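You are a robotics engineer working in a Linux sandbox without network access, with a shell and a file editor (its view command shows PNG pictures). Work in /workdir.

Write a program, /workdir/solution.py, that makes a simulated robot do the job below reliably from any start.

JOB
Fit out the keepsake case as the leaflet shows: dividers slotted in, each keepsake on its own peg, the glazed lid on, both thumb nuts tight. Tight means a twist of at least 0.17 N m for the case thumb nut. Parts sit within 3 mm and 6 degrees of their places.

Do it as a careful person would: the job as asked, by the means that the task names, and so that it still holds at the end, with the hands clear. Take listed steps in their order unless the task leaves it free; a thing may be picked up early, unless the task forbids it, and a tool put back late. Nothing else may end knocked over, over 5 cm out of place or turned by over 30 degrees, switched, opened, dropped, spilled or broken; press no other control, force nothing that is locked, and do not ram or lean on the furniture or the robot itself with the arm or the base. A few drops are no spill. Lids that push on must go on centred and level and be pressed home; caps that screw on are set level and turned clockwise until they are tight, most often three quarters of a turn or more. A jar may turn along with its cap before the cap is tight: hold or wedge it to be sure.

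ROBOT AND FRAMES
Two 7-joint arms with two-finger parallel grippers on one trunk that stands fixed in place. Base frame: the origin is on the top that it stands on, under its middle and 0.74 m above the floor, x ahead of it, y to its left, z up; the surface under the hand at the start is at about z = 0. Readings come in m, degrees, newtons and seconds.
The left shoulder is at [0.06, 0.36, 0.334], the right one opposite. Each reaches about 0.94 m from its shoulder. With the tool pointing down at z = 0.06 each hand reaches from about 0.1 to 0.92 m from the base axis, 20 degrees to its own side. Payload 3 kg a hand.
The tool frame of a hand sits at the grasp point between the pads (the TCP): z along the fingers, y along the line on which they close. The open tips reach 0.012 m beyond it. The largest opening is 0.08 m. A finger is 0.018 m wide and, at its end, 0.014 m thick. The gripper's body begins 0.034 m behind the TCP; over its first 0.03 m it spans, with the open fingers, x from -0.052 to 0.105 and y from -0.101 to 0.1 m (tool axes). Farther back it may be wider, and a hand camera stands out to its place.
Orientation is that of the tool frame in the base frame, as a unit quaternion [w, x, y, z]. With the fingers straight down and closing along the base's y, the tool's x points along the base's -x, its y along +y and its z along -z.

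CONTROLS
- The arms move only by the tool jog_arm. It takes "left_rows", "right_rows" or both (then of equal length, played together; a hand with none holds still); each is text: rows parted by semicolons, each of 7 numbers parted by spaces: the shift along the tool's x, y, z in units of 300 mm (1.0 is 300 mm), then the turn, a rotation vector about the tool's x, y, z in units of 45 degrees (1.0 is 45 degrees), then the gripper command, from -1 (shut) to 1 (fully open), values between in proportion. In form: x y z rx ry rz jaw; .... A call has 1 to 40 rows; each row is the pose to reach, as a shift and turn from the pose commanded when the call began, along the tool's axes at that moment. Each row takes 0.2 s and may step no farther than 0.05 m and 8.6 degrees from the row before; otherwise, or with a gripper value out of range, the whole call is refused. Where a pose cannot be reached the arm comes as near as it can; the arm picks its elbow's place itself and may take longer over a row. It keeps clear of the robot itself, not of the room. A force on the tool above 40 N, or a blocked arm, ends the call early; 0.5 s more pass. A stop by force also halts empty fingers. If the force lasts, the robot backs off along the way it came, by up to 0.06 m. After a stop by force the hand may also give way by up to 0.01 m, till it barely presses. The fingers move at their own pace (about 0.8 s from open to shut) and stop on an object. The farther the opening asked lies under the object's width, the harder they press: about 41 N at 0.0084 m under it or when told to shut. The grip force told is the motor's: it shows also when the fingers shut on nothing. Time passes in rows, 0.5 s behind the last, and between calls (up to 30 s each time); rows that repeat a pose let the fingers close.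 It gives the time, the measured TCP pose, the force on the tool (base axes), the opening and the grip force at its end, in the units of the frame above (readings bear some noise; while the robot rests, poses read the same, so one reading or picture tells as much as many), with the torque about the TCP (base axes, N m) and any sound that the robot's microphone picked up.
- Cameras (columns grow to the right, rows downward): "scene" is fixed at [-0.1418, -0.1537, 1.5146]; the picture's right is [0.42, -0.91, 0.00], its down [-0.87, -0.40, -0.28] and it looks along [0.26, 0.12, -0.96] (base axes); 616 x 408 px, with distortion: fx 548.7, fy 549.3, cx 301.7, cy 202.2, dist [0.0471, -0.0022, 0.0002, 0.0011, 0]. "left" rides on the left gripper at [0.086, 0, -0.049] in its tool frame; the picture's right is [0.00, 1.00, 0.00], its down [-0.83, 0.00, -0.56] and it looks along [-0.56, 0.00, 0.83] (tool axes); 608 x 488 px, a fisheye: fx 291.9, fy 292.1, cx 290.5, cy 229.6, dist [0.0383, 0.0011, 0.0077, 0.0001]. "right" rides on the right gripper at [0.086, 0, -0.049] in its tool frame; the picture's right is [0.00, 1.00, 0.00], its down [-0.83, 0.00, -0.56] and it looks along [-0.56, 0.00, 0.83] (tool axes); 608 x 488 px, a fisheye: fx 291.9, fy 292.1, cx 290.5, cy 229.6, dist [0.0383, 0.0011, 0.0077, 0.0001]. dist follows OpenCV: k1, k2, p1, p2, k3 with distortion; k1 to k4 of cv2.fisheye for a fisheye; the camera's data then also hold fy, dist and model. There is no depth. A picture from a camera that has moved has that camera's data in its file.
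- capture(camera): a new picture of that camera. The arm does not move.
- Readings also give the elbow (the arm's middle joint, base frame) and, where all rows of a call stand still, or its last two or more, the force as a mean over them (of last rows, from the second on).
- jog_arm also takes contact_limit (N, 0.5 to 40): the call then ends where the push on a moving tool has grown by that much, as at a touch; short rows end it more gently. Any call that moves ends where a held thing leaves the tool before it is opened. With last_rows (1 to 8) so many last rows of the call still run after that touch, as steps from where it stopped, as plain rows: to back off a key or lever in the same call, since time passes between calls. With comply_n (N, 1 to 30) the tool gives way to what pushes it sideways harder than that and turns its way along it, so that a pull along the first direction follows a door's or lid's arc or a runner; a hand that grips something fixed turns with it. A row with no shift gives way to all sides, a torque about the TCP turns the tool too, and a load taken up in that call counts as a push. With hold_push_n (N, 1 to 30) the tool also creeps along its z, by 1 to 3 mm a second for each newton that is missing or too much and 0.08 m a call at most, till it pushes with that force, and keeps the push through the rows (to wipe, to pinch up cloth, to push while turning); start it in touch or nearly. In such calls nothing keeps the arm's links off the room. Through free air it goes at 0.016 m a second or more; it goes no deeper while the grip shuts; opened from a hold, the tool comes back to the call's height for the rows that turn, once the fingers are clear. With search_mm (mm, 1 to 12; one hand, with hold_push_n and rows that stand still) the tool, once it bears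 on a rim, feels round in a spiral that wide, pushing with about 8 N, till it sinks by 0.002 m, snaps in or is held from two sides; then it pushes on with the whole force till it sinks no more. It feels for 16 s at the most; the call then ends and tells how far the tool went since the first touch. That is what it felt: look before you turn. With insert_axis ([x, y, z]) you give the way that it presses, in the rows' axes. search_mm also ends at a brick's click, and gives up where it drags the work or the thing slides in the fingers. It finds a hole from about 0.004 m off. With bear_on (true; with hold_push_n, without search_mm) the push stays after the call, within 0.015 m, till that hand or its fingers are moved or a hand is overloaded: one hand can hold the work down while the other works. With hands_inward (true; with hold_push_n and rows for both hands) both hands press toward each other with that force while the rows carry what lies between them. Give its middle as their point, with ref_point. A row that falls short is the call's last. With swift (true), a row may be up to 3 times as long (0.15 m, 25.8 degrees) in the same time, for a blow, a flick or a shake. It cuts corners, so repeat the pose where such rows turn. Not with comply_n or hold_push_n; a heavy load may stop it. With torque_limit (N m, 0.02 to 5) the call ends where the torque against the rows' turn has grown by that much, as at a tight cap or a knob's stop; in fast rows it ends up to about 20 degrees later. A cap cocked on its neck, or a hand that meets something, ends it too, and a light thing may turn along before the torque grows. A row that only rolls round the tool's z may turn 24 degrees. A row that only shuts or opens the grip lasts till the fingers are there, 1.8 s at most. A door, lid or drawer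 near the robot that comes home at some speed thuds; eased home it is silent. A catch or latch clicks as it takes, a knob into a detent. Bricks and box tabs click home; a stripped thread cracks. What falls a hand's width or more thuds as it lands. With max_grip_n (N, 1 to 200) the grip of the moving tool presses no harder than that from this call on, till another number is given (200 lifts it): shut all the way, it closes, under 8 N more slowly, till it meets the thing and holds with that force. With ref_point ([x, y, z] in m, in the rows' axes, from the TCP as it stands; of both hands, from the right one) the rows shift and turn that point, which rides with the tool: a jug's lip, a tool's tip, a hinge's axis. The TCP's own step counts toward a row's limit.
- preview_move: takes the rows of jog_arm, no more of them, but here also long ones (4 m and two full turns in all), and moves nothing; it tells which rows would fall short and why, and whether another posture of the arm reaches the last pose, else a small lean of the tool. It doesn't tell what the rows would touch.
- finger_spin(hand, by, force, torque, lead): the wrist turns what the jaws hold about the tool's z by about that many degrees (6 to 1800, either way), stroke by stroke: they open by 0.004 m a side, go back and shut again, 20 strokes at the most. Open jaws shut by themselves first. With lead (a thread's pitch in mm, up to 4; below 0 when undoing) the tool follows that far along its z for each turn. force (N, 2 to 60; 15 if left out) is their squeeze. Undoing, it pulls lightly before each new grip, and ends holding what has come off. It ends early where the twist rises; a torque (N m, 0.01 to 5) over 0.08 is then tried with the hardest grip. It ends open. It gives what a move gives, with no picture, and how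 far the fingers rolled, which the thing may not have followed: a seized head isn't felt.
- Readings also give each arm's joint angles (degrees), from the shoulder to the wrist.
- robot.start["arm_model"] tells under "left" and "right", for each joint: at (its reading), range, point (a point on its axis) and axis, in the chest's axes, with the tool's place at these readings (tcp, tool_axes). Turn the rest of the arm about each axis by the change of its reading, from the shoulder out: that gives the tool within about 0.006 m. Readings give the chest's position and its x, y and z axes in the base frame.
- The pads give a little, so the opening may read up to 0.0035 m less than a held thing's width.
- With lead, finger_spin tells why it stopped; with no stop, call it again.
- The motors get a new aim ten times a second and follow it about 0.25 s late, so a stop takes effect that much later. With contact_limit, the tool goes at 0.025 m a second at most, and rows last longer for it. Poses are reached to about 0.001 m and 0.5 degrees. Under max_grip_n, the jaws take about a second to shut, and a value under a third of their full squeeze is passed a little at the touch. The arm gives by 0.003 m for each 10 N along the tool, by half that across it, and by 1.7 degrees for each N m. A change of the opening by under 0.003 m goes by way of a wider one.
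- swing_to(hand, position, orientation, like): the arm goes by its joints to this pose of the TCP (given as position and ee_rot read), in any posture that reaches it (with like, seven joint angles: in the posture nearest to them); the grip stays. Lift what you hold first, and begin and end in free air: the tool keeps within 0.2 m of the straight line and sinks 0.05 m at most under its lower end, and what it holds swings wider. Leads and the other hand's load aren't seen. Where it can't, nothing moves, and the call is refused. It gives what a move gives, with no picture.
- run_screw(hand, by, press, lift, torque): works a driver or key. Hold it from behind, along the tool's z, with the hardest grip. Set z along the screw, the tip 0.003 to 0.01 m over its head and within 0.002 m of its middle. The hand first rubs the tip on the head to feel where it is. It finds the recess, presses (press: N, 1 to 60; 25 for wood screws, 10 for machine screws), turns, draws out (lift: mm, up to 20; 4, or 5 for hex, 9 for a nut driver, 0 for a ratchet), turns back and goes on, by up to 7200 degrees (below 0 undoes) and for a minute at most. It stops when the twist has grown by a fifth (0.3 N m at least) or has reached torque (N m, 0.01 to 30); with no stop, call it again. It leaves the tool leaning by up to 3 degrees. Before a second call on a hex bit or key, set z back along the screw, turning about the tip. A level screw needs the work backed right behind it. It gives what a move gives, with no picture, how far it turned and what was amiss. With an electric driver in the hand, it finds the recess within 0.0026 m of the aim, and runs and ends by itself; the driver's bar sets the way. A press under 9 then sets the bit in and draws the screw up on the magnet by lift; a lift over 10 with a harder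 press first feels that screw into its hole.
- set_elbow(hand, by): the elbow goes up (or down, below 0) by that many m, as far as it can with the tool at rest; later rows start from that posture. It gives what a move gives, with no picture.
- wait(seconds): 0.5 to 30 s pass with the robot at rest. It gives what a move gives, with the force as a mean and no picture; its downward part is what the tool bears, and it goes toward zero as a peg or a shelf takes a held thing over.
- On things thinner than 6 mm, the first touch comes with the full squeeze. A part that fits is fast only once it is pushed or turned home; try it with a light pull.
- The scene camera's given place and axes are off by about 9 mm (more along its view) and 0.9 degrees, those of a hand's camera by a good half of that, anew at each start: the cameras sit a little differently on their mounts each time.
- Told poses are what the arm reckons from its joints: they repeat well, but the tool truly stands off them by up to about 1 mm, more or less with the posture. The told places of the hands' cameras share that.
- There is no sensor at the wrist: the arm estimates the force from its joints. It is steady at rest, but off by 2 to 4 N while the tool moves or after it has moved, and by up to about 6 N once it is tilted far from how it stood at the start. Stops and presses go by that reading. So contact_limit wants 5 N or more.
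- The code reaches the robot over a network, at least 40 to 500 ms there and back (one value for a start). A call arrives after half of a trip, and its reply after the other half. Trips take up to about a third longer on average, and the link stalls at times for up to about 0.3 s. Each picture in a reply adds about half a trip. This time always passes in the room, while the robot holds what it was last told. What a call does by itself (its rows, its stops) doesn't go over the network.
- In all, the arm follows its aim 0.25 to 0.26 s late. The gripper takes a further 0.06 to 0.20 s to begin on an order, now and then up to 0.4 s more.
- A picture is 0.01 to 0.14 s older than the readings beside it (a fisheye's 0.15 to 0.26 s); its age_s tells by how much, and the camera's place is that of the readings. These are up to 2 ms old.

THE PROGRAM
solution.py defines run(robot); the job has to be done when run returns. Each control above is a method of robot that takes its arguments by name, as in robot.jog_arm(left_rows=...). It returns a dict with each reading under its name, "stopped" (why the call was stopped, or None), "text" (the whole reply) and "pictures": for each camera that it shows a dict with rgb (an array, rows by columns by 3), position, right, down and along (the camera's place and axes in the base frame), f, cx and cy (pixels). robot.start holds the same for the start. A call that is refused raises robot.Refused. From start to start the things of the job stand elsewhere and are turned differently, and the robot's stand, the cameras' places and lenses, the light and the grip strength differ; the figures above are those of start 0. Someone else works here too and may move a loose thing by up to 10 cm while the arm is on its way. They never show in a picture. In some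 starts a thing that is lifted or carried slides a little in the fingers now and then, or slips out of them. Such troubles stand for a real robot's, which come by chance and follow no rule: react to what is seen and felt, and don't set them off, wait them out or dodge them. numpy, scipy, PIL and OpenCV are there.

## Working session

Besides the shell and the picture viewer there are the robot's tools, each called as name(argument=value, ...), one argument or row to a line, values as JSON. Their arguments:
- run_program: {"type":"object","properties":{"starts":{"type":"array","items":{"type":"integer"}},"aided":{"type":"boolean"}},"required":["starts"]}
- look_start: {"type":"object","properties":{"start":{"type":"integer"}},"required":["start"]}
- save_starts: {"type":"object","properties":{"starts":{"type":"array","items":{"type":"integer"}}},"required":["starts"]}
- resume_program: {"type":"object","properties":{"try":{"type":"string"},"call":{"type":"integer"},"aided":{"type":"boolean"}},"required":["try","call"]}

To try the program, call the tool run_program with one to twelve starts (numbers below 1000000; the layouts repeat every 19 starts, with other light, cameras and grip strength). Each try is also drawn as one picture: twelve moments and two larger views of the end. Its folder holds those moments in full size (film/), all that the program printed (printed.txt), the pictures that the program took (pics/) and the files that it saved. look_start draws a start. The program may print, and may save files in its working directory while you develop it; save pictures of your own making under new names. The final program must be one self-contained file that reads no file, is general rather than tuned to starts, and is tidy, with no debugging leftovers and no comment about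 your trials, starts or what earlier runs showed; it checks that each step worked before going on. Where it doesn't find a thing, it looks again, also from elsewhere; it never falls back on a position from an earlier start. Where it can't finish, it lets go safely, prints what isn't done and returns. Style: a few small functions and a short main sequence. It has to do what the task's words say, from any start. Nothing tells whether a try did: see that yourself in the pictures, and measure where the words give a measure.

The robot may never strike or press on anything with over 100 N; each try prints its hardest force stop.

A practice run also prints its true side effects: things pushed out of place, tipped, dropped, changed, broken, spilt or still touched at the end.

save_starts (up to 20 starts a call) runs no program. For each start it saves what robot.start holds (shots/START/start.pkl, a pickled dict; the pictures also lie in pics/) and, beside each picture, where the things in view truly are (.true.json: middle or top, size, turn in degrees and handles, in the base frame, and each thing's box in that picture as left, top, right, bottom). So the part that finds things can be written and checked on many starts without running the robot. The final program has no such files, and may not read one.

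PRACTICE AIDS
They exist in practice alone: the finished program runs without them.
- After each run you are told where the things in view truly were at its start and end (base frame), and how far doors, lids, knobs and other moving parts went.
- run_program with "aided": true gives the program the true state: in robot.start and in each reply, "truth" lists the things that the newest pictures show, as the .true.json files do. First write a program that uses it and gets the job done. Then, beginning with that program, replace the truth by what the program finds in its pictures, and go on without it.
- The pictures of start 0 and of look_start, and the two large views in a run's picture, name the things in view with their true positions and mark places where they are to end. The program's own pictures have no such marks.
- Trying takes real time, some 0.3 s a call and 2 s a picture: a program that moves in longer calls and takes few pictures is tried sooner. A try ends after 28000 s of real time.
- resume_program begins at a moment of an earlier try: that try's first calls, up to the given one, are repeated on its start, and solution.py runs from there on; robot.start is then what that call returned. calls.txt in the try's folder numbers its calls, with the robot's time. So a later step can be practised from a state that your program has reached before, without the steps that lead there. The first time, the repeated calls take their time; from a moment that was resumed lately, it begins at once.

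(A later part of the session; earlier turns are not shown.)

View /tmp/a.png

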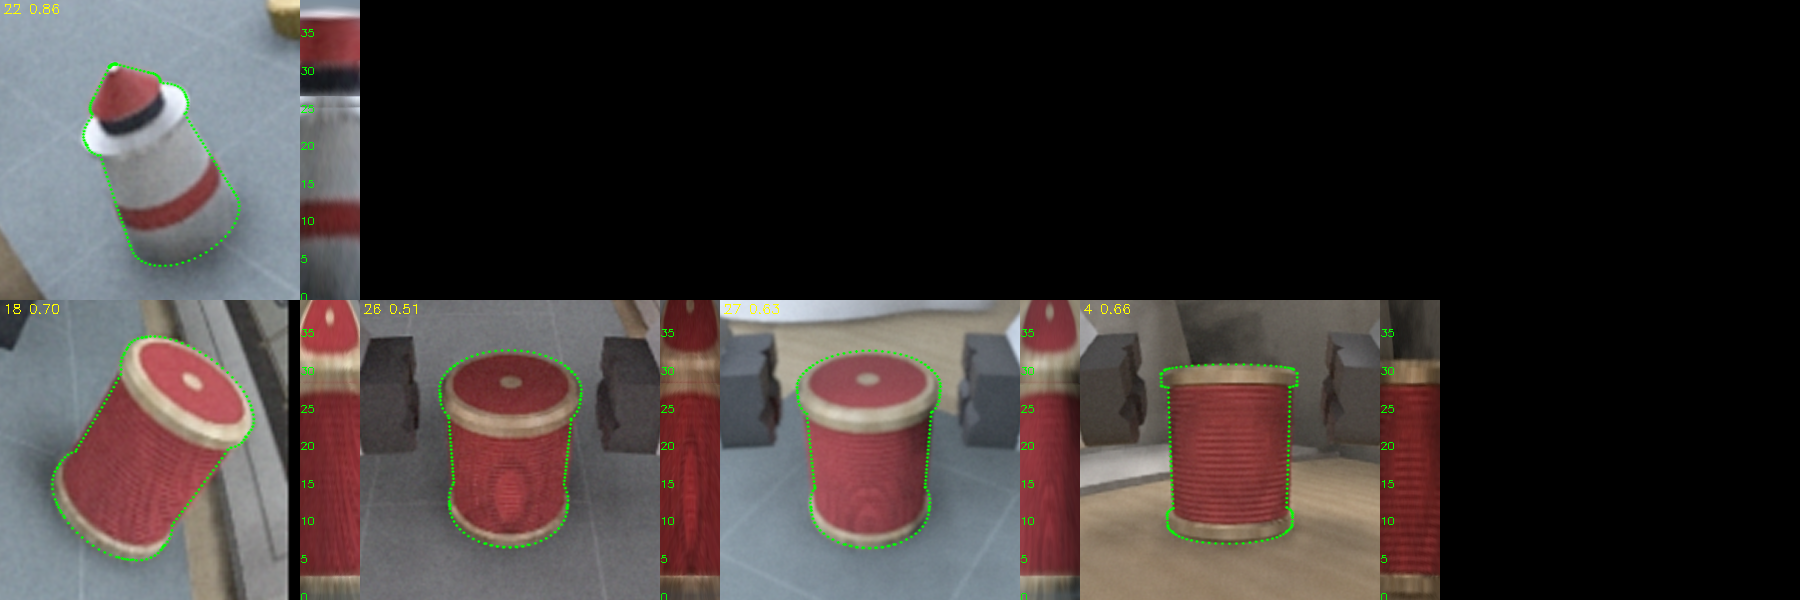

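```bash
cd /workdir/dev; ls; wc -l p*.py; cat p1_geom.py p2_view.py
```

```text
bak
base.py
c1.py
c2.py
c3.py
c4.py
c5.py
cal0.npy
devlib.py
e1.py
e2.py
e3.py
e4.py
ed.py
f1.py
f2.py
g1.py
h1.py
h2.py
hook.py
hook_old.py
k1.py
k2.py
k3.py
k4.py
k5.py
k6.py
lg.sh
m1.py
m2.py
m3.py
m4.py
m5.py
m6.py
mk.sh
mksub.py
p1_geom.py
p2_view.py
p3_find.py
p4_arm.py
p5_bench.py
p6_survey.py
p7_steps.py
pr.sh
prof.py
s1.py
show.py
sig.py
t1.py
t2.py
t3.py
t4.py
t5.py
t6.py
t7.py
t8.py
vis.py
x1.py
x2.py
x3.py
x4.py
x5.py
x5lib.py
x6.py
x7.py
xbase.py
y1.py
y2.py
y3.py
  210 p1_geom.py
  151 p2_view.py
  244 p3_find.py
  118 p4_arm.py
  144 p5_bench.py
  141 p6_survey.py
  334 p7_steps.py
   50 prof.py
 1392 total
"""Fit out the keepsake case: dividers, keepsakes, lid and thumb nuts, in the leaflet's order.

Lengths are in metres and angles in degrees. A frame is a 4 x 4 matrix; a part's frame sits in the
middle of its underside, with z up. A stance is a tool pose as x, y, z, yaw, pitch, roll, where
all angles zero means fingers down and the camera on the robot's side.
"""
import itertools
from collections import namedtuple
from functools import cached_property

import cv2
import numpy as np
from scipy.ndimage import gaussian_filter, gaussian_filter1d
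from scipy.spatial.transform import Rotation

MM = 0.001
UP = np.array([0.0, 0.0, 1.0])
SPOKES = np.array([[np.cos(angle), np.sin(angle), 0] for angle in np.radians(np.arange(0, 360, 6))])


class Trouble(Exception):
    """A step did not work out."""


# ---------------------------------------------------------------- frames

def frame(x=0.0, y=0.0, z=0.0, yaw=0.0, pitch=0.0, roll=0.0):
    angles = np.radians([yaw, pitch, roll])
    (cy, cp, cr), (sy, sp, sr) = np.cos(angles).tolist(), np.sin(angles).tolist()
    return np.array([[cy * cp, cy * sp * sr - sy * cr, cy * sp * cr + sy * sr, x],
                     [sy * cp, sy * sp * sr + cy * cr, sy * sp * cr - cy * sr, y],
                     [-sp, cp * sr, cp * cr, z], [0, 0, 0, 1]])


def inverse(of):
    return np.linalg.inv(of)


def apply(of, points):
    return np.asarray(points, float) @ of[:3, :3].T + of[:3, 3]


def unit(vectors):
    return vectors / (np.linalg.norm(vectors, axis=-1, keepdims=True) + 1e-12)


def heading(of, axis=0):
    return np.degrees(np.arctan2(of[1, axis], of[0, axis]))


def lean(of):
    return np.degrees(np.arccos(np.clip(of[2, 2], -1, 1)))


def wrap(angle, period=360):
    return (angle + period / 2) % period - period / 2


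def level(of, z):
    return frame(*of[:2, 3], z, heading(of))


def apart(one, other):
    """The distance between two frames and the angle between their z axes."""
    between = inverse(one) @ other
    return np.array([np.linalg.norm(between[:3, 3]), lean(between)])


FINGERS_DOWN = frame(pitch=180)


def tool_frame(stance):
    return frame(*stance) @ FINGERS_DOWN


def stance_of(tool, near_yaw=0.0):
    turn = tool @ FINGERS_DOWN
    pitch, roll = np.degrees(np.arctan2([-turn[2, 0], turn[2, 1]], [np.hypot(*turn[:2, 0]), turn[2, 2]]))
    return np.array([*tool[:3, 3], near_yaw + wrap(heading(turn) - near_yaw), pitch, roll])


# ---------------------------------------------------------------- shapes (sizes given in mm)

class Block:
    """A box with boxes cut out of it; each is (middle x, middle y, length, width, bottom, top)."""

    def __init__(self, box, *cuts):
        boxes = np.array([box, *cuts], float) * MM
        self.middles = np.c_[boxes[:, :2], boxes[:, 4:].mean(1)]
        self.halves = np.c_[boxes[:, 2:4], boxes[:, 5] - boxes[:, 4]] / 2
        self.height = boxes[0, 5]
        self.points, self.tangents = self._creases()

    def distance(self, points):
        """Roughly how far points are outside; below zero inside."""
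        axes = np.moveaxis(points, -1, 0)
        each = [np.max([np.abs(axis - middle) - half for axis, middle, half in zip(axes, *box)], axis=0)
                for box in zip(self.middles, self.halves)]
        return np.max([each[0], *(-cut for cut in each[1:])], axis=0)

    def edges(self, eye):
        return self.points, self.tangents

    def skin(self, spacing=0.005):
        """Points on the faces of the uncut box."""
        middle, half = self.middles[0], self.halves[0]
        steps = np.stack(np.meshgrid(*(np.linspace(-1, 1, int(2 * h / spacing) + 2) for h in half)), axis=-1).reshape(-1, 3)
        return middle + half * steps[np.abs(steps).max(1) == 1]

    def _creases(self):
        points, tangents = [], []
        signs = np.array(list(itertools.product((-1, 1), repeat=2)))
        lows, highs = self.middles - self.halves, self.middles + self.halves
        lows, highs = np.maximum(lows, lows[0]), np.minimum(highs, highs[0])
        for (middle, half), axis, sign in itertools.product(zip((lows + highs) / 2, (highs - lows) / 2), range(3), signs):
            along, *across = np.roll(np.eye(3), -axis, axis=0)
            count = int(np.clip(half[axis] / (2.5 * MM), 5, 40))
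            line = middle + (np.linspace(-1, 1, 2 * count + 1)[1::2, None] * along + sign @ across) * half
            solid = (self.distance(line[:, None] + signs @ across * 0.1 * MM) < 0).sum(1)
            points.extend(line[solid % 2 == 1])
            tangents.extend([along] * np.sum(solid % 2))
        return np.array(points), np.array(tangents)


class Turned:
    """A solid of revolution; its profile is a row of (radius, height) from the foot up."""

    def __init__(self, *profile):
        self.radii, self.heights = np.array(profile, float).T * MM
        self.height, self.radius = self.heights[-1], self.radii.max()

    def radius_at(self, height):
        return np.interp(height, self.heights, self.radii)

    def distance(self, points):
        height = points[..., 2]
        aside = np.sqrt(points[..., 0] ** 2 + points[..., 1] ** 2) - self.radius_at(height)
        return np.max([aside, -height, height - self.height], axis=0)

    def skin(self):
        return np.vstack([radius * SPOKES[::5] + height * UP for radius, height in zip(self.radii, self.heights)])

    def edges(self, eye):
        """Points on the outline as seen from eye, with the outline's direction."""
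        points = [radius * SPOKES + height * UP for radius, height in zip(self.radii, self.heights)]
        tangents = [np.cross(UP, SPOKES)] * len(points)
        for low, high in itertools.pairwise(np.c_[self.radii, self.heights]):
            flare, rise = high - low
            grazing = (low[0] + flare * (eye[2] - low[1]) / rise) / (np.hypot(*eye[:2]) + 1e-9)
            for side in (-1, 1) if abs(grazing) < 1 else ():
                angle = np.arctan2(eye[1], eye[0]) + side * np.arccos(grazing)
                plane = np.array([[np.cos(angle), np.sin(angle), 0], UP])
                share = np.linspace(0, 1, int(np.hypot(flare, rise) / MM) + 2)[1:-1, None]
                points.append((low + share * (high - low)) @ plane)
                tangents.append(np.tile(unit((high - low) @ plane), (len(share), 1)))
        points, tangents = np.vstack(points), np.vstack(tangents)
        behind = ~blocked(self, points, 2 * points - eye, 0.04)
        return points[behind], tangents[behind]


class Assembly:
    """Shapes that belong together, each with its frame."""

    def __init__(self, *members):
        self.members = members

    def distance(self, points):
        return np.min([shape.distance(apply(inverse(pose), points)) for shape, pose in self.members], axis=0)

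    def skin(self):
        return np.vstack([apply(pose, shape.skin()) for shape, pose in self.members])

    def edges(self, eye):
        each = [(pose, *shape.edges(apply(inverse(pose), eye))) for shape, pose in self.members]
        return (np.vstack([apply(pose, points) for pose, points, _ in each]),
                np.vstack([tangents @ pose[:3, :3].T for pose, _, tangents in each]))


def blocked(shape, points, eye, length=0.1):
    """Whether shape stands in the first stretch of the way from each point to eye."""
    way = length * np.linspace(0.1, 1, 48)[:, None] ** 2
    return shape.distance(points[:, None] + unit(eye - points)[:, None] * way).min(1) < -0.1 * MM


MAT_Z = 0.009
FLOOR, RIM, PEG_TOP, STUD_TOP, STUD_X = 0.008, 0.049, 0.0155, 0.073, 0.133
DIVIDER_HEIGHT, LID_HEIGHT, CELL = 0.026, 0.016, 0.062
CASE = Block((0, 0, 288, 148, 0, 49), (0, 0, 244, 120, 8, 100))
LONG_DIVIDER = Block((0, 0, 249, 4, 0, 26), *[(x, 0, 4.8, 5, 12.7, 27) for x in (-62, 0, 62)])
SHORT_DIVIDER = Block((0, 0, 124.8, 4, 0, 26), (0, 0, 4.8, 5, -1, 13.3))
LID = Block((0, 0, 288, 148, 0, 16), (0, 0, 244, 116, -40, 56))
STUDS = Assembly(*[(Turned((6, 49), (6, 73)), frame(x)) for x in (-STUD_X, STUD_X)])
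HOLDER = Block((0, 0, 18, 22, 0, 11))
MAT = Block((0, 0, 350, 700, 0, 9))
LEAFLET = Block((100, 0, 200, 420, 0, 323))
WALL = Block((272, 0, 200, 3000, 0, 900))
ARM_BASE = Assembly((Turned((78, 0), (72, 140), (65, 200), (65, 420)), frame()),
                    (Block((-80, 0, 150, 190, 0, 120)), frame()))
MAST = Assembly((Turned((52, 0), (52, 30), (25, 31), (25, 600)), frame(-0.02)), (Block((-20, 0, 120, 50, 0, 115)), frame()))
SHAPES = {
    "urchin shell": Turned((8.5, 0), (13.5, 3.4), (15, 7), (15, 11.3), (13.3, 16.4), (9.2, 19.7), (3, 22)),
    "pine cone": Turned((7, 0), (11, 4.7), (13.4, 13.6), (12.4, 21.2), (8.1, 30), (3.1, 37)),
    "thread reel": Turned((12.3, 0), (13, 0.7), (13, 3), (11.7, 3.4), (11.7, 28.6), (13, 29), (13, 31.3), (12.3, 32)),
    "table bell": Turned((13.7, 0), (14, 1.2), (11.2, 4.5), (9.8, 17.5), (3, 23.5), (2.8, 29), (4.6, 31.1), (1.8, 36)),
    "bottle cork": Turned((11.9, 0), (10.4, 18.1), (13.4, 20.9), (13.6, 29.3), (7.8, 35)),
    "chess pawn": Turned((12.3, 0), (12.9, 6.5), (7.5, 10.5), (4.8, 22), (9.8, 23.3), (5.4, 24.5), (8.1, 30.5), (7.2, 35.5), (2.5, 38)),
    "toy lighthouse": Turned((12.3, 0), (8.6, 25.5), (10.5, 25.8), (10.5, 27), (6.4, 27.2), (7.1, 31.8), (0.7, 38)),
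    "painted egg": Turned((5.9, 0), (10.4, 3.5), (12.4, 8.2), (13.2, 14.8), (12.3, 21.3), (9.7, 27.8), (5.7, 32.6), (1, 35)),
    "thumb nut": Turned((11.5, 0), (12.3, 0.8), (12.3, 9.2), (11.5, 10)),
}


# ---------------------------------------------------------------- pictures

CAMERA_MOUNT = frame(0.086, 0, -0.049) @ frame(pitch=-34.2) @ frame(yaw=90)


def finger_thickness(z):
    """A finger's thickness at a place along the tool's z."""
    return np.interp(z, [-0.021, -0.005], [0.0236, 0.013])


class View:
    """A picture of a hand's fisheye camera; error is how the camera really sits on its mount."""

    def __init__(self, picture, gap, error):
        self.image = picture["rgb"].astype(np.float32)
        self.focal = np.array([picture["f"], picture["fy"]])
        self.centre = np.array([picture["cx"], picture["cy"]])
        self.lens = [*picture["dist"][::-1], 1.0]
        self.told = frame(*picture["position"])
        self.told[:3, :3] = Rotation.from_matrix(np.c_[picture["right"], picture["down"], picture["along"]]).as_matrix()
        self.tool = self.told @ inverse(CAMERA_MOUNT)
        self.camera = self.told @ error
        self.gap = gap

    def project(self, points):
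        x, y, z = np.moveaxis(apply(inverse(self.camera), points), -1, 0)
        aside = np.sqrt(x * x + y * y) + 1e-12
        angle = np.arctan2(aside, z)
        scale = angle * np.polyval(self.lens, angle ** 2) / aside
        return np.stack([x * scale * self.focal[0] + self.centre[0], y * scale * self.focal[1] + self.centre[1]], axis=-1)

    def sees(self, points):
        """Whether points are in the picture and not behind the hand itself."""
        pixels = self.project(points)
        seen = np.all((pixels > 4) & (pixels < np.array(self.image.shape[1::-1]) - 5), axis=-1)
        seen &= np.linalg.norm((pixels - self.centre) / self.focal, axis=-1) < 1.08
        eye = apply(inverse(self.tool), self.camera[:3, 3])
        way = apply(inverse(self.tool), points) - eye
        for x in (-0.009, -0.003, 0.003, 0.009):
            share = (x - eye[0]) / np.minimum(way[..., 0], -1e-9)
            out, z = np.abs(eye[1] + share * way[..., 1]) - self.gap / 2, eye[2] + share * way[..., 2]
            finger = (out > -MM) & (out < finger_thickness(z) + 3 * MM) & (z < 0.013)
            seen &= ~((share < 1) & (finger | (z < -0.031)))
        return seen


def sample(image, pixels):
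    flat = pixels.reshape(-1, pixels.shape[-2], 2).astype(np.float32)
    return cv2.remap(image, flat, None, cv2.INTER_LINEAR).reshape(pixels.shape[:-1] + image.shape[2:])


# ---------------------------------------------------------------- fitting shapes to edges

Fit = namedtuple("Fit", "pose support count")
SCAN = np.arange(-24, 24.1, 0.25)


def edge_scan(shape, pose, view, in_front=()):
    """The shape's visible edge points, their picture normals, and the edge strength along those."""
    eye = apply(inverse(pose), view.camera[:3, 3])
    points, tangents = shape.edges(eye)
    seen = view.sees(apply(pose, points))
    seen[seen] = ~blocked(shape, points[seen], eye)
    for other, other_pose in in_front:
        into = inverse(other_pose) @ pose
        seen[seen] = ~blocked(other, apply(into, points[seen]), apply(into, eye), 0.15)
    points, tangents = points[seen], tangents[seen]
    if len(points) < 3:
        return np.zeros((0, 3)), np.zeros((0, 2)), np.zeros((0, len(SCAN)))
    pixels = view.project(apply(pose, points))
    along = unit(view.project(apply(pose, points + 0.1 * MM * tangents)) - pixels)
    normals = along[:, ::-1] * [-1, 1]
    line = pixels[:, None] + SCAN[:, None] * normals[:, None]
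    colours = np.mean([sample(view.image, line + shift * along[:, None]) for shift in (-1, 0, 1)], axis=0)
    return points, normals, 4 * np.linalg.norm(gaussian_filter1d(colours, 2.5, axis=1, order=1), axis=2)


def scan_index(offsets):
    return np.clip(np.rint((offsets - SCAN[0]) * 4).astype(int), 2, len(SCAN) - 3)


def best_step(slopes, strength, now, reach):
    """The change of parameters that puts most points on edges, by a search that narrows down."""
    chance, rows, step = np.random.default_rng(0), np.arange(len(slopes)), np.zeros(len(now))
    for spread in np.geomspace(reach / 2, 0.4, 8):
        score = gaussian_filter1d(strength / (strength + 8), 4 * min(spread / 3, 1.2), axis=1)
        scatter = np.linalg.inv(slopes.T @ slopes / (len(rows) * spread ** 2) + np.eye(len(now)))
        tries = np.vstack([step, chance.multivariate_normal(step, scatter, 500)])
        merit = score[rows, scan_index(tries @ slopes.T)].mean(1) - 0.002 * np.sum((now + tries) ** 2, axis=1)
        step = tries[np.argsort(-merit)[:4]].mean(0)
    return step


def nearest_edges(strength, offsets):
    """The edge next to each offset, to a fraction of a pixel, and whether there is one."""
    rows = np.arange(len(offsets))
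    peaks = (strength >= np.roll(strength, 1, 1)) & (strength >= np.roll(strength, -1, 1))
    at = scan_index(SCAN[np.argmax(peaks * strength * np.exp(-0.5 * (SCAN - offsets[:, None]) ** 2), axis=1)])
    before, peak, after = (strength[rows, at + shift] for shift in (-1, 0, 1))
    found = SCAN[at] + 0.125 * np.clip((after - before) / (2 * peak - before - after + 1e-9), -1, 1)
    return found, (peak > 3) & (np.abs(found - offsets) < 2)


def fit_edges(shape, views, pose_in, spread, reaches, in_front=()):
    """Parameters that lay the shape's edges on those in the views; pose_in(view, parameters) places it."""
    spread = np.array(spread, float)
    now, probes = np.zeros(len(spread)), np.eye(len(spread)) * 1e-3
    for reach in reaches:
        slopes, strength = [], []
        for view in views:
            points, normals, scan = edge_scan(shape, pose_in(view, now * spread), view, in_front)
            base, *moved = (view.project(apply(pose_in(view, (now + probe) * spread), points)) for probe in (0, *probes))
            slopes.append(np.sum((np.array(moved) - base) * normals, axis=2).T / 1e-3)
            strength.append(scan)
        slopes, strength = np.vstack(slopes), np.vstack(strength)
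        if len(slopes) < 12:
            return now * spread, 0.0, 0
        step = best_step(slopes, strength, now, reach) if reach > 1 else 0 * now
        for _ in range(6):
            found, there = nearest_edges(strength, slopes @ step)
            weights = there / (1 + ((found - slopes @ step) / 0.5) ** 2)
            step = np.linalg.solve(slopes.T * weights @ slopes + np.eye(len(now)), slopes.T @ (weights * found) - now)
        now += step
    return now * spread, np.mean(there & (np.abs(found - slopes @ step) < 1)), len(slopes)


def fit(shape, guess, views, shift_mm, turn_deg, reaches=(8, 3, 1), in_front=(), about=0.0):
    """Refine a pose that is known to within shift_mm along its axes and turn_deg about them."""
    def pose_in(_, p):
        return guess @ frame(z=about) @ frame(*p[:3], *p[:2:-1]) @ frame(z=-about)

    spread = np.r_[np.broadcast_to(shift_mm, 3) * MM, np.broadcast_to(turn_deg, 3)]
    found, support, count = fit_edges(shape, views, pose_in, spread, reaches, in_front)
    return Fit(pose_in(None, found), support, count)


def fit_mount(views, case):
    """The camera's error on its mount and the case's pose, from uncorrected views of the case."""
    def pose_in(view, p):
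        return view.told @ inverse(view.told @ frame(*p[:6])) @ guess @ frame(*p[6:])

    chance = np.random.default_rng(0)
    spread = [6 * MM, 6 * MM, 9 * MM, 0.8, 0.8, 0.8, 6 * MM, 6 * MM, 0.2 * MM, 2]
    for _ in range(16):
        guess = case @ frame(*chance.normal(size=4) * [7 * MM, 7 * MM, 0, 1])
        found, support, _ = fit_edges(CASE, views, pose_in, spread, (20, 10, 4, 1, 1))
        if support > 0.75:
            return frame(*found[:6]), guess @ frame(*found[6:])
    raise Trouble("the pictures of the case do not agree")
```

```bash
cd /workdir/dev; cat p3_find.py
```

```text
# ---------------------------------------------------------------- finding things by their paint

PAINTS = {
    "mat": [(105, 116, 119)],
    "pale wood": [(180, 157, 125), (128, 113, 92)],
    "cork": [(170, 134, 91), (115, 85, 52)],
    "brass": [(140, 112, 48), (190, 187, 125)],
    "brown": [(66, 48, 37)],
    "black": [(36, 37, 39), (70, 73, 80)],
    "white": [(172, 171, 167)],
    "red": [(130, 43, 42), (168, 100, 96), (172, 140, 135)],
    "blue": [(80, 123, 163)],
    "violet": [(139, 112, 158)],
}
BARE = len(PAINTS)
GRID = 0.004
TABLE = np.stack(np.meshgrid(np.arange(-0.04, 0.76, GRID), np.arange(-0.5, 0.74, GRID), indexing="ij"), axis=-1)
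Find = namedtuple("Find", "gain share pose")


def tone(rgb):
    """Brightness, redness and blueness, in units of how much they vary on one paint."""
    return np.log(np.float32(rgb) + 10) @ np.float32([[1.1, 20, 0], [1.1, -20, -20], [1.1, 0, 20]])


def balanced(image):
    """The picture's tones, freed of the light and colour cast that show on the mat and the table."""
    tones = tone(cv2.GaussianBlur(image, (0, 0), 0.8))
    off = tones[::8, ::8, None] - tone([PAINTS["mat"][0], PAINTS["pale wood"][0]])
    cast = 0 * off[:, :, 0]
    for leeway in (2.0, 1.3, 1.0):
        weights = np.exp(-0.6 * np.sum(((off - cast[:, :, None]) / [leeway, 1, 1]) ** 2, axis=-1, keepdims=True))
        sums = [gaussian_filter(each.sum(2), (5, 5, 0)) + 0.2 * each.mean((0, 1, 2)) for each in (weights * off, weights)]
        cast = sums[0] / (sums[1] + 1e-9)
    return tones - cv2.resize(np.float32(cast), tones.shape[1::-1])


class Sight:
    """How much each pixel of a view speaks for each paint rather than for bare ground (-1 to 1), and for BARE ground."""

    def __init__(self, view, known, mat=None):
        self.view, tones = view, balanced(view.image)
        odds = np.stack([sum((1 + np.sum((tones - shade) ** 2, axis=-1) / 8) ** -6 for shade in tone(shades))
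                         for shades in PAINTS.values()], axis=-1)
        odds /= odds.sum(-1, keepdims=True)
        bare = odds[..., :2].sum(-1, keepdims=True)
        self.votes = np.float16(np.dstack([odds - bare, bare]))
        self.votes[..., :2] += odds[..., :2]
        # In poor light, cork passes for the table's wood, and white for either ground.
        self.votes[..., list(PAINTS).index("cork")] += 0.7 * odds[..., 1]
        self.votes[..., list(PAINTS).index("white")] += 0.7 * bare[..., 0]
        self.open = np.ones(tones.shape[:2], np.uint8)
        if mat is not None:
            outline = apply(mat, SPOKES / np.abs(SPOKES).max(1, keepdims=True) * (MAT.halves[0] - 5 * MM) + MAT_Z * UP)
            on_mat = cv2.fillPoly(0 * self.open, [np.int32(view.project(outline))], 1)
            self.votes[..., 1] *= on_mat
        for shape, pose in known:
            self.cover(shape, pose)

    def cover(self, shape, pose):
        """Silence the pixels that a known thing takes up."""
        pixels = self.view.project(apply(pose, shape.skin()))
        pixels = pixels[np.linalg.norm(pixels - self.view.centre, axis=1) < 1.4 * self.view.focal[0]]
        if len(pixels):
            cv2.fillConvexPoly(self.open, cv2.convexHull(np.int32(pixels.round())), 0)

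    def vote(self, points, paints):
        """The votes for paints at points, and whether there are any."""
        pixels = np.int32(self.view.project(points) + 0.5)
        index = np.ravel_multi_index((pixels[..., 1], pixels[..., 0]), self.open.shape, mode="clip")
        counted = self.open.take(index)
        return np.float32(self.votes.take(index * (BARE + 1) + paints)) * counted, counted


class Kind:
    """A shape with its coats, each (paint, from which height in mm), and the poses in which it may rest."""

    def __init__(self, name, shape, *coats, role="keepsake", hold=0, waist=0, handles=((0, 0, 0, 0),), gap=None, force=20, entry=7.5, home=4.5):
        self.name, self.shape, self.coats, self.role, self.force = name, shape, coats, role, force
        self.round = isinstance(shape, Turned)
        self.turns = range(0, 360, 15 if self.round else 180)
        self.middle, self.skin = frame(z=shape.height / 2), shape.skin()
        self.hold, self.waist, self.entry, self.home = hold * MM, waist * MM, entry * MM, home * MM
        self.hover = self.entry + (0.042 if role == "keepsake" else 0.009)
        self.handles = np.array(handles) * [MM, MM, 1, 1]
        self.gap = gap * MM if gap else 2 * shape.radius + 0.01
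        self.steady = min(25, 0.6 * np.degrees(np.arctan2(shape.radii[0], 0.43 * shape.height))) if self.round else 16

    @cached_property
    def surface(self):
        """Points spread evenly over the surface, their normals and their paints."""
        step = MM if self.round else 2 * MM
        axes = [np.arange(low - 1.7 * step, high + 2 * step, step) for low, high in zip(self.skin.min(0), self.skin.max(0))]
        points = np.stack(np.meshgrid(*axes, indexing="ij"), axis=-1)
        distance = self.shape.distance(points)
        slope = np.stack(np.gradient(distance, step), axis=-1)
        depth = distance / (np.linalg.norm(slope, axis=-1) + 1e-9)
        near = np.argwhere(np.abs(depth) < step / 2)
        picked = tuple(np.random.default_rng(0).permutation(near)[:300].T)
        normals = unit(slope[picked])
        points = points[picked] - depth[picked][:, None] * normals
        paints, starts = zip(*self.coats)
        coat = np.searchsorted(starts[1:], points[:, 2] / MM)
        return points, normals, np.array([list(PAINTS).index(paint) for paint in paints])[coat]


def likeness(kind, poses, sights):
    """For poses near each other: the net share of a thing's surface that shows its paint, and its share of what is seen."""
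    points, normals, paints = kind.surface
    turns = poses[:, :3, :3].transpose(0, 2, 1)
    points, normals = points @ turns + poses[:, None, :3, 3], normals @ turns
    gain, area, looks = np.zeros(len(poses)), 0, 1
    for sight in sights:
        seen = sight.view.sees(points[0])
        if seen.any():
            facing = np.maximum(0, normals[:, seen] @ unit(sight.view.camera[:3, 3] - poses[:, :3, 3])[..., None])[..., 0]
            votes, counted = sight.vote(points[:, seen], paints[seen])
            gain += np.sum(facing * votes, axis=1)
            area += np.sum(facing * counted, axis=1)
            looks += counted[0].sum() / len(seen)
    return gain / (looks * len(paints)), gain / (area + 0.03 * len(paints))


def settled(kind, poses, ground):
    """Poses let down until they touch the ground."""
    skin = kind.skin if kind.round else kind.surface[0]
    points = skin @ poses[:, :3, :3].transpose(0, 2, 1) + poses[:, None, :3, 3]
    poses[:, 2, 3] -= np.min(points[..., 2] - ground(points), axis=1)
    return poses


def climb(kind, seeds, sights, ground, turns):
    """The best pose near the seeds, by keeping the best of ever smaller random changes."""
    chance, poses = np.random.default_rng(0), np.array(seeds)
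    for spread in np.geomspace(1, 0.15, 8):
        tries = poses[chance.integers(len(poses), size=100)] @ kind.middle
        change = Rotation.from_rotvec(chance.normal(size=(100, 3)) * turns * spread, degrees=True)
        tries[:, :3, :3] = change.as_matrix() @ tries[:, :3, :3]
        tries[:, :2, 3] += chance.normal(size=(100, 2)) * 5 * MM * spread
        poses = settled(kind, np.concatenate([poses, tries @ inverse(kind.middle)]), ground)
        gain, share = likeness(kind, poses, sights)
        best = np.argsort(-gain)[:6]
        found, poses = Find(gain[best[0]], share[best[0]], poses[best[0]]), poses[best]
    return found


def rough_poses(kind, spot, sights, ground):
    """The ways in which a thing may rest with its middle at about spot; the first is upright."""
    def tipped(yaws, pitch):
        return [frame(*spot[:3, 3], yaw, pitch) @ inverse(kind.middle) for yaw in yaws]

    if not kind.round:
        uneven = np.ptp(ground(apply(spot, kind.skin))) > 0
        return [climb(kind, [spot @ inverse(kind.middle)], sights, ground, (0.5 * uneven, 0.5 * uneven, 3))]
    found = [climb(kind, tipped([0], 0), sights, ground, 0)]
    if found[0].share > -0.25:
        spot = found[0].pose @ kind.middle
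        found.append(climb(kind, tipped(range(0, 360, 20), 92), sights, ground, (3, 3, 12)))
        found.append(climb(kind, tipped([heading(found[1].pose, 2) + 180], 92), sights, ground, (3, 3, 8)))
        if kind.role == "keepsake":
            found.append(climb(kind, tipped([0], 180), sights, ground, 0))
        if np.ptp(ground(spot[:3, 3] + 0.022 * SPOKES)) > 0:
            found.append(climb(kind, tipped(range(0, 360, 20), 25), sights, ground, (6, 6, 12)))
    return found


def likely_spots(kind, sights):
    """Frames for a thing's middle where the table, seen from above, shows its paints in its outline; best first."""
    height = kind.shape.height / 2 if kind.round else kind.shape.height - 3 * MM
    points = np.dstack([TABLE, np.full(TABLE.shape[:2], MAT_Z + height)])
    paints = {list(PAINTS).index(paint) for paint, _ in kind.coats if paint != "pale wood" or not kind.round}
    total, looks = 0, 1
    for sight in sights:
        seen = sight.view.sees(points)
        votes, counted = zip(*(sight.vote(points, paint) for paint in paints))
        total, looks = total + seen * np.max(votes, axis=0), looks + seen * counted[0]
    half = int(np.linalg.norm(kind.skin, axis=1).max() / GRID) + 6
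    patch = np.dstack([*np.mgrid[-half:half + 1, -half:half + 1] * GRID, np.full((2 * half + 1,) * 2, height)])
    yaws, fits = [0] if kind.round else range(-180, 0, 3), []
    for yaw in yaws:
        distance = kind.shape.distance(apply(frame(yaw=-yaw), patch))
        inside, around = distance < 3 * MM, (distance > 0.012) & (distance < 0.022)
        fits.append(cv2.filter2D(np.float32(total / looks), -1, inside / inside.sum() - around / around.sum()))
    best = np.max(fits, axis=0)
    for peak in sorted(zip(*np.nonzero(best == cv2.dilate(best, np.ones((9, 9))))), key=lambda peak: -best[peak]):
        yield frame(*TABLE[peak], MAT_Z + kind.shape.height / 2, yaws[np.argmax([each[peak] for each in fits])])


def on_table(spot, sights):
    """Whether it is mostly bare table or mat that shows round a spot."""
    ring = np.r_[spot[:2, 3], MAT_Z] + 0.035 * SPOKES
    votes, counted = np.hstack([sight.vote(ring[sight.view.sees(ring)], BARE) for sight in sights]).sum(1)
    return votes > 0.5 * counted


def sharpen(kind, pose, views, in_front):
    """A resting thing's pose, fitted to its edges."""
    if kind.round:
        shift, turn = ((2.5, 2.5, 0.4), (0.05, 0.05, 0.01)) if lean(pose) < 1 else (1.5, (3, 3, 0.01))
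    else:
        shift, turn = (3, 3, 0.4), (0.05, 0.05, 1.5) if lean(pose) < 0.5 else (1, 1, 1.5)
    return fit(kind.shape, pose, views, shift, turn, in_front=in_front, about=kind.shape.height / 2)


def overhang(kind, pose, sights):
    """How far a divider's wood seems to go on beyond its ends, from -1 to 1."""
    beyond = kind.shape.halves[0, 0] + 0.012
    return max(likeness(STUB, (pose @ frame(side * beyond))[None], sights)[1][0] for side in (-1, 1))


def examine(kind, spot, sights, ground, in_front):
    """The pose near spot that paint and edges bear out best, with the spot's merit; no pose if there is none."""
    rough, found = rough_poses(kind, spot, sights, ground), []
    for each in rough:
        if each.share > 0.15 and each.gain > 0.6 * max(other.gain for other in rough):
            sharp = sharpen(kind, each.pose, [sight.view for sight in sights], in_front)
            merit = each.gain * each.share * sharp.support * (1.6 if each is rough[0] else 1)
            if sharp.support > 0.45:
                found.append((merit * sharp.support ** 3, merit, sharp.pose))
    if not found:
        return 0, None
    _, merit, pose = max(found, key=lambda each: each[0])
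    return merit * (1 - overhang(kind, pose, sights) if kind.role == "divider" else 1), pose


STUB = Kind("stub", Block((0, 0, 14, 4, 8, 26)), ("pale wood", 0), gap=24)
KINDS = {kind.name: kind for kind in [
    Kind("case", CASE, ("black", 0), ("white", 7.5), ("black", 8.5), role="ground", gap=80),
    Kind("mat", MAT, ("mat", 0), role="ground", gap=80),
    Kind("long divider", LONG_DIVIDER, ("pale wood", 0), role="divider", hold=26, handles=[(17, 0, 0, 0), (-17, 0, 0, 0)], gap=24, force=200, entry=41, home=9),
    Kind("short divider", SHORT_DIVIDER, ("pale wood", 0), role="divider", hold=26, handles=[(22, 0, 0, 0), (-22, 0, 0, 0), (-34, 0, 0, 0), (-30, 0, 0, -15)], gap=24, force=200, entry=41, home=9),
    Kind("lid", LID, ("cork", 0), role="lid", hold=17.5, handles=[(0, 66, 0, 0), (0, 66, 180, 0)], gap=36, force=200, entry=24),
    Kind("urchin shell", SHAPES["urchin shell"], ("violet", 0), hold=22, waist=10),
    Kind("pine cone", SHAPES["pine cone"], ("brown", 0), hold=25, waist=19),
    Kind("thread reel", SHAPES["thread reel"], ("pale wood", 0), ("red", 3), hold=33, waist=25),
    Kind("table bell", SHAPES["table bell"], ("brass", 0), hold=33, waist=15),
    Kind("bottle cork", SHAPES["bottle cork"], ("cork", 0), hold=33, waist=25),
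    Kind("chess pawn", SHAPES["chess pawn"], ("black", 0), hold=32, waist=30.5),
    Kind("toy lighthouse", SHAPES["toy lighthouse"], ("white", 0), ("red", 7), ("white", 12), ("black", 27.1), ("red", 31.5), hold=31, waist=26),
    Kind("painted egg", SHAPES["painted egg"], ("blue", 0), hold=26, waist=17),
    Kind("thumb nut", SHAPES["thumb nut"], ("brass", 0), role="nut", hold=15.5, waist=7.5, force=40, entry=8, home=10),
]}
```

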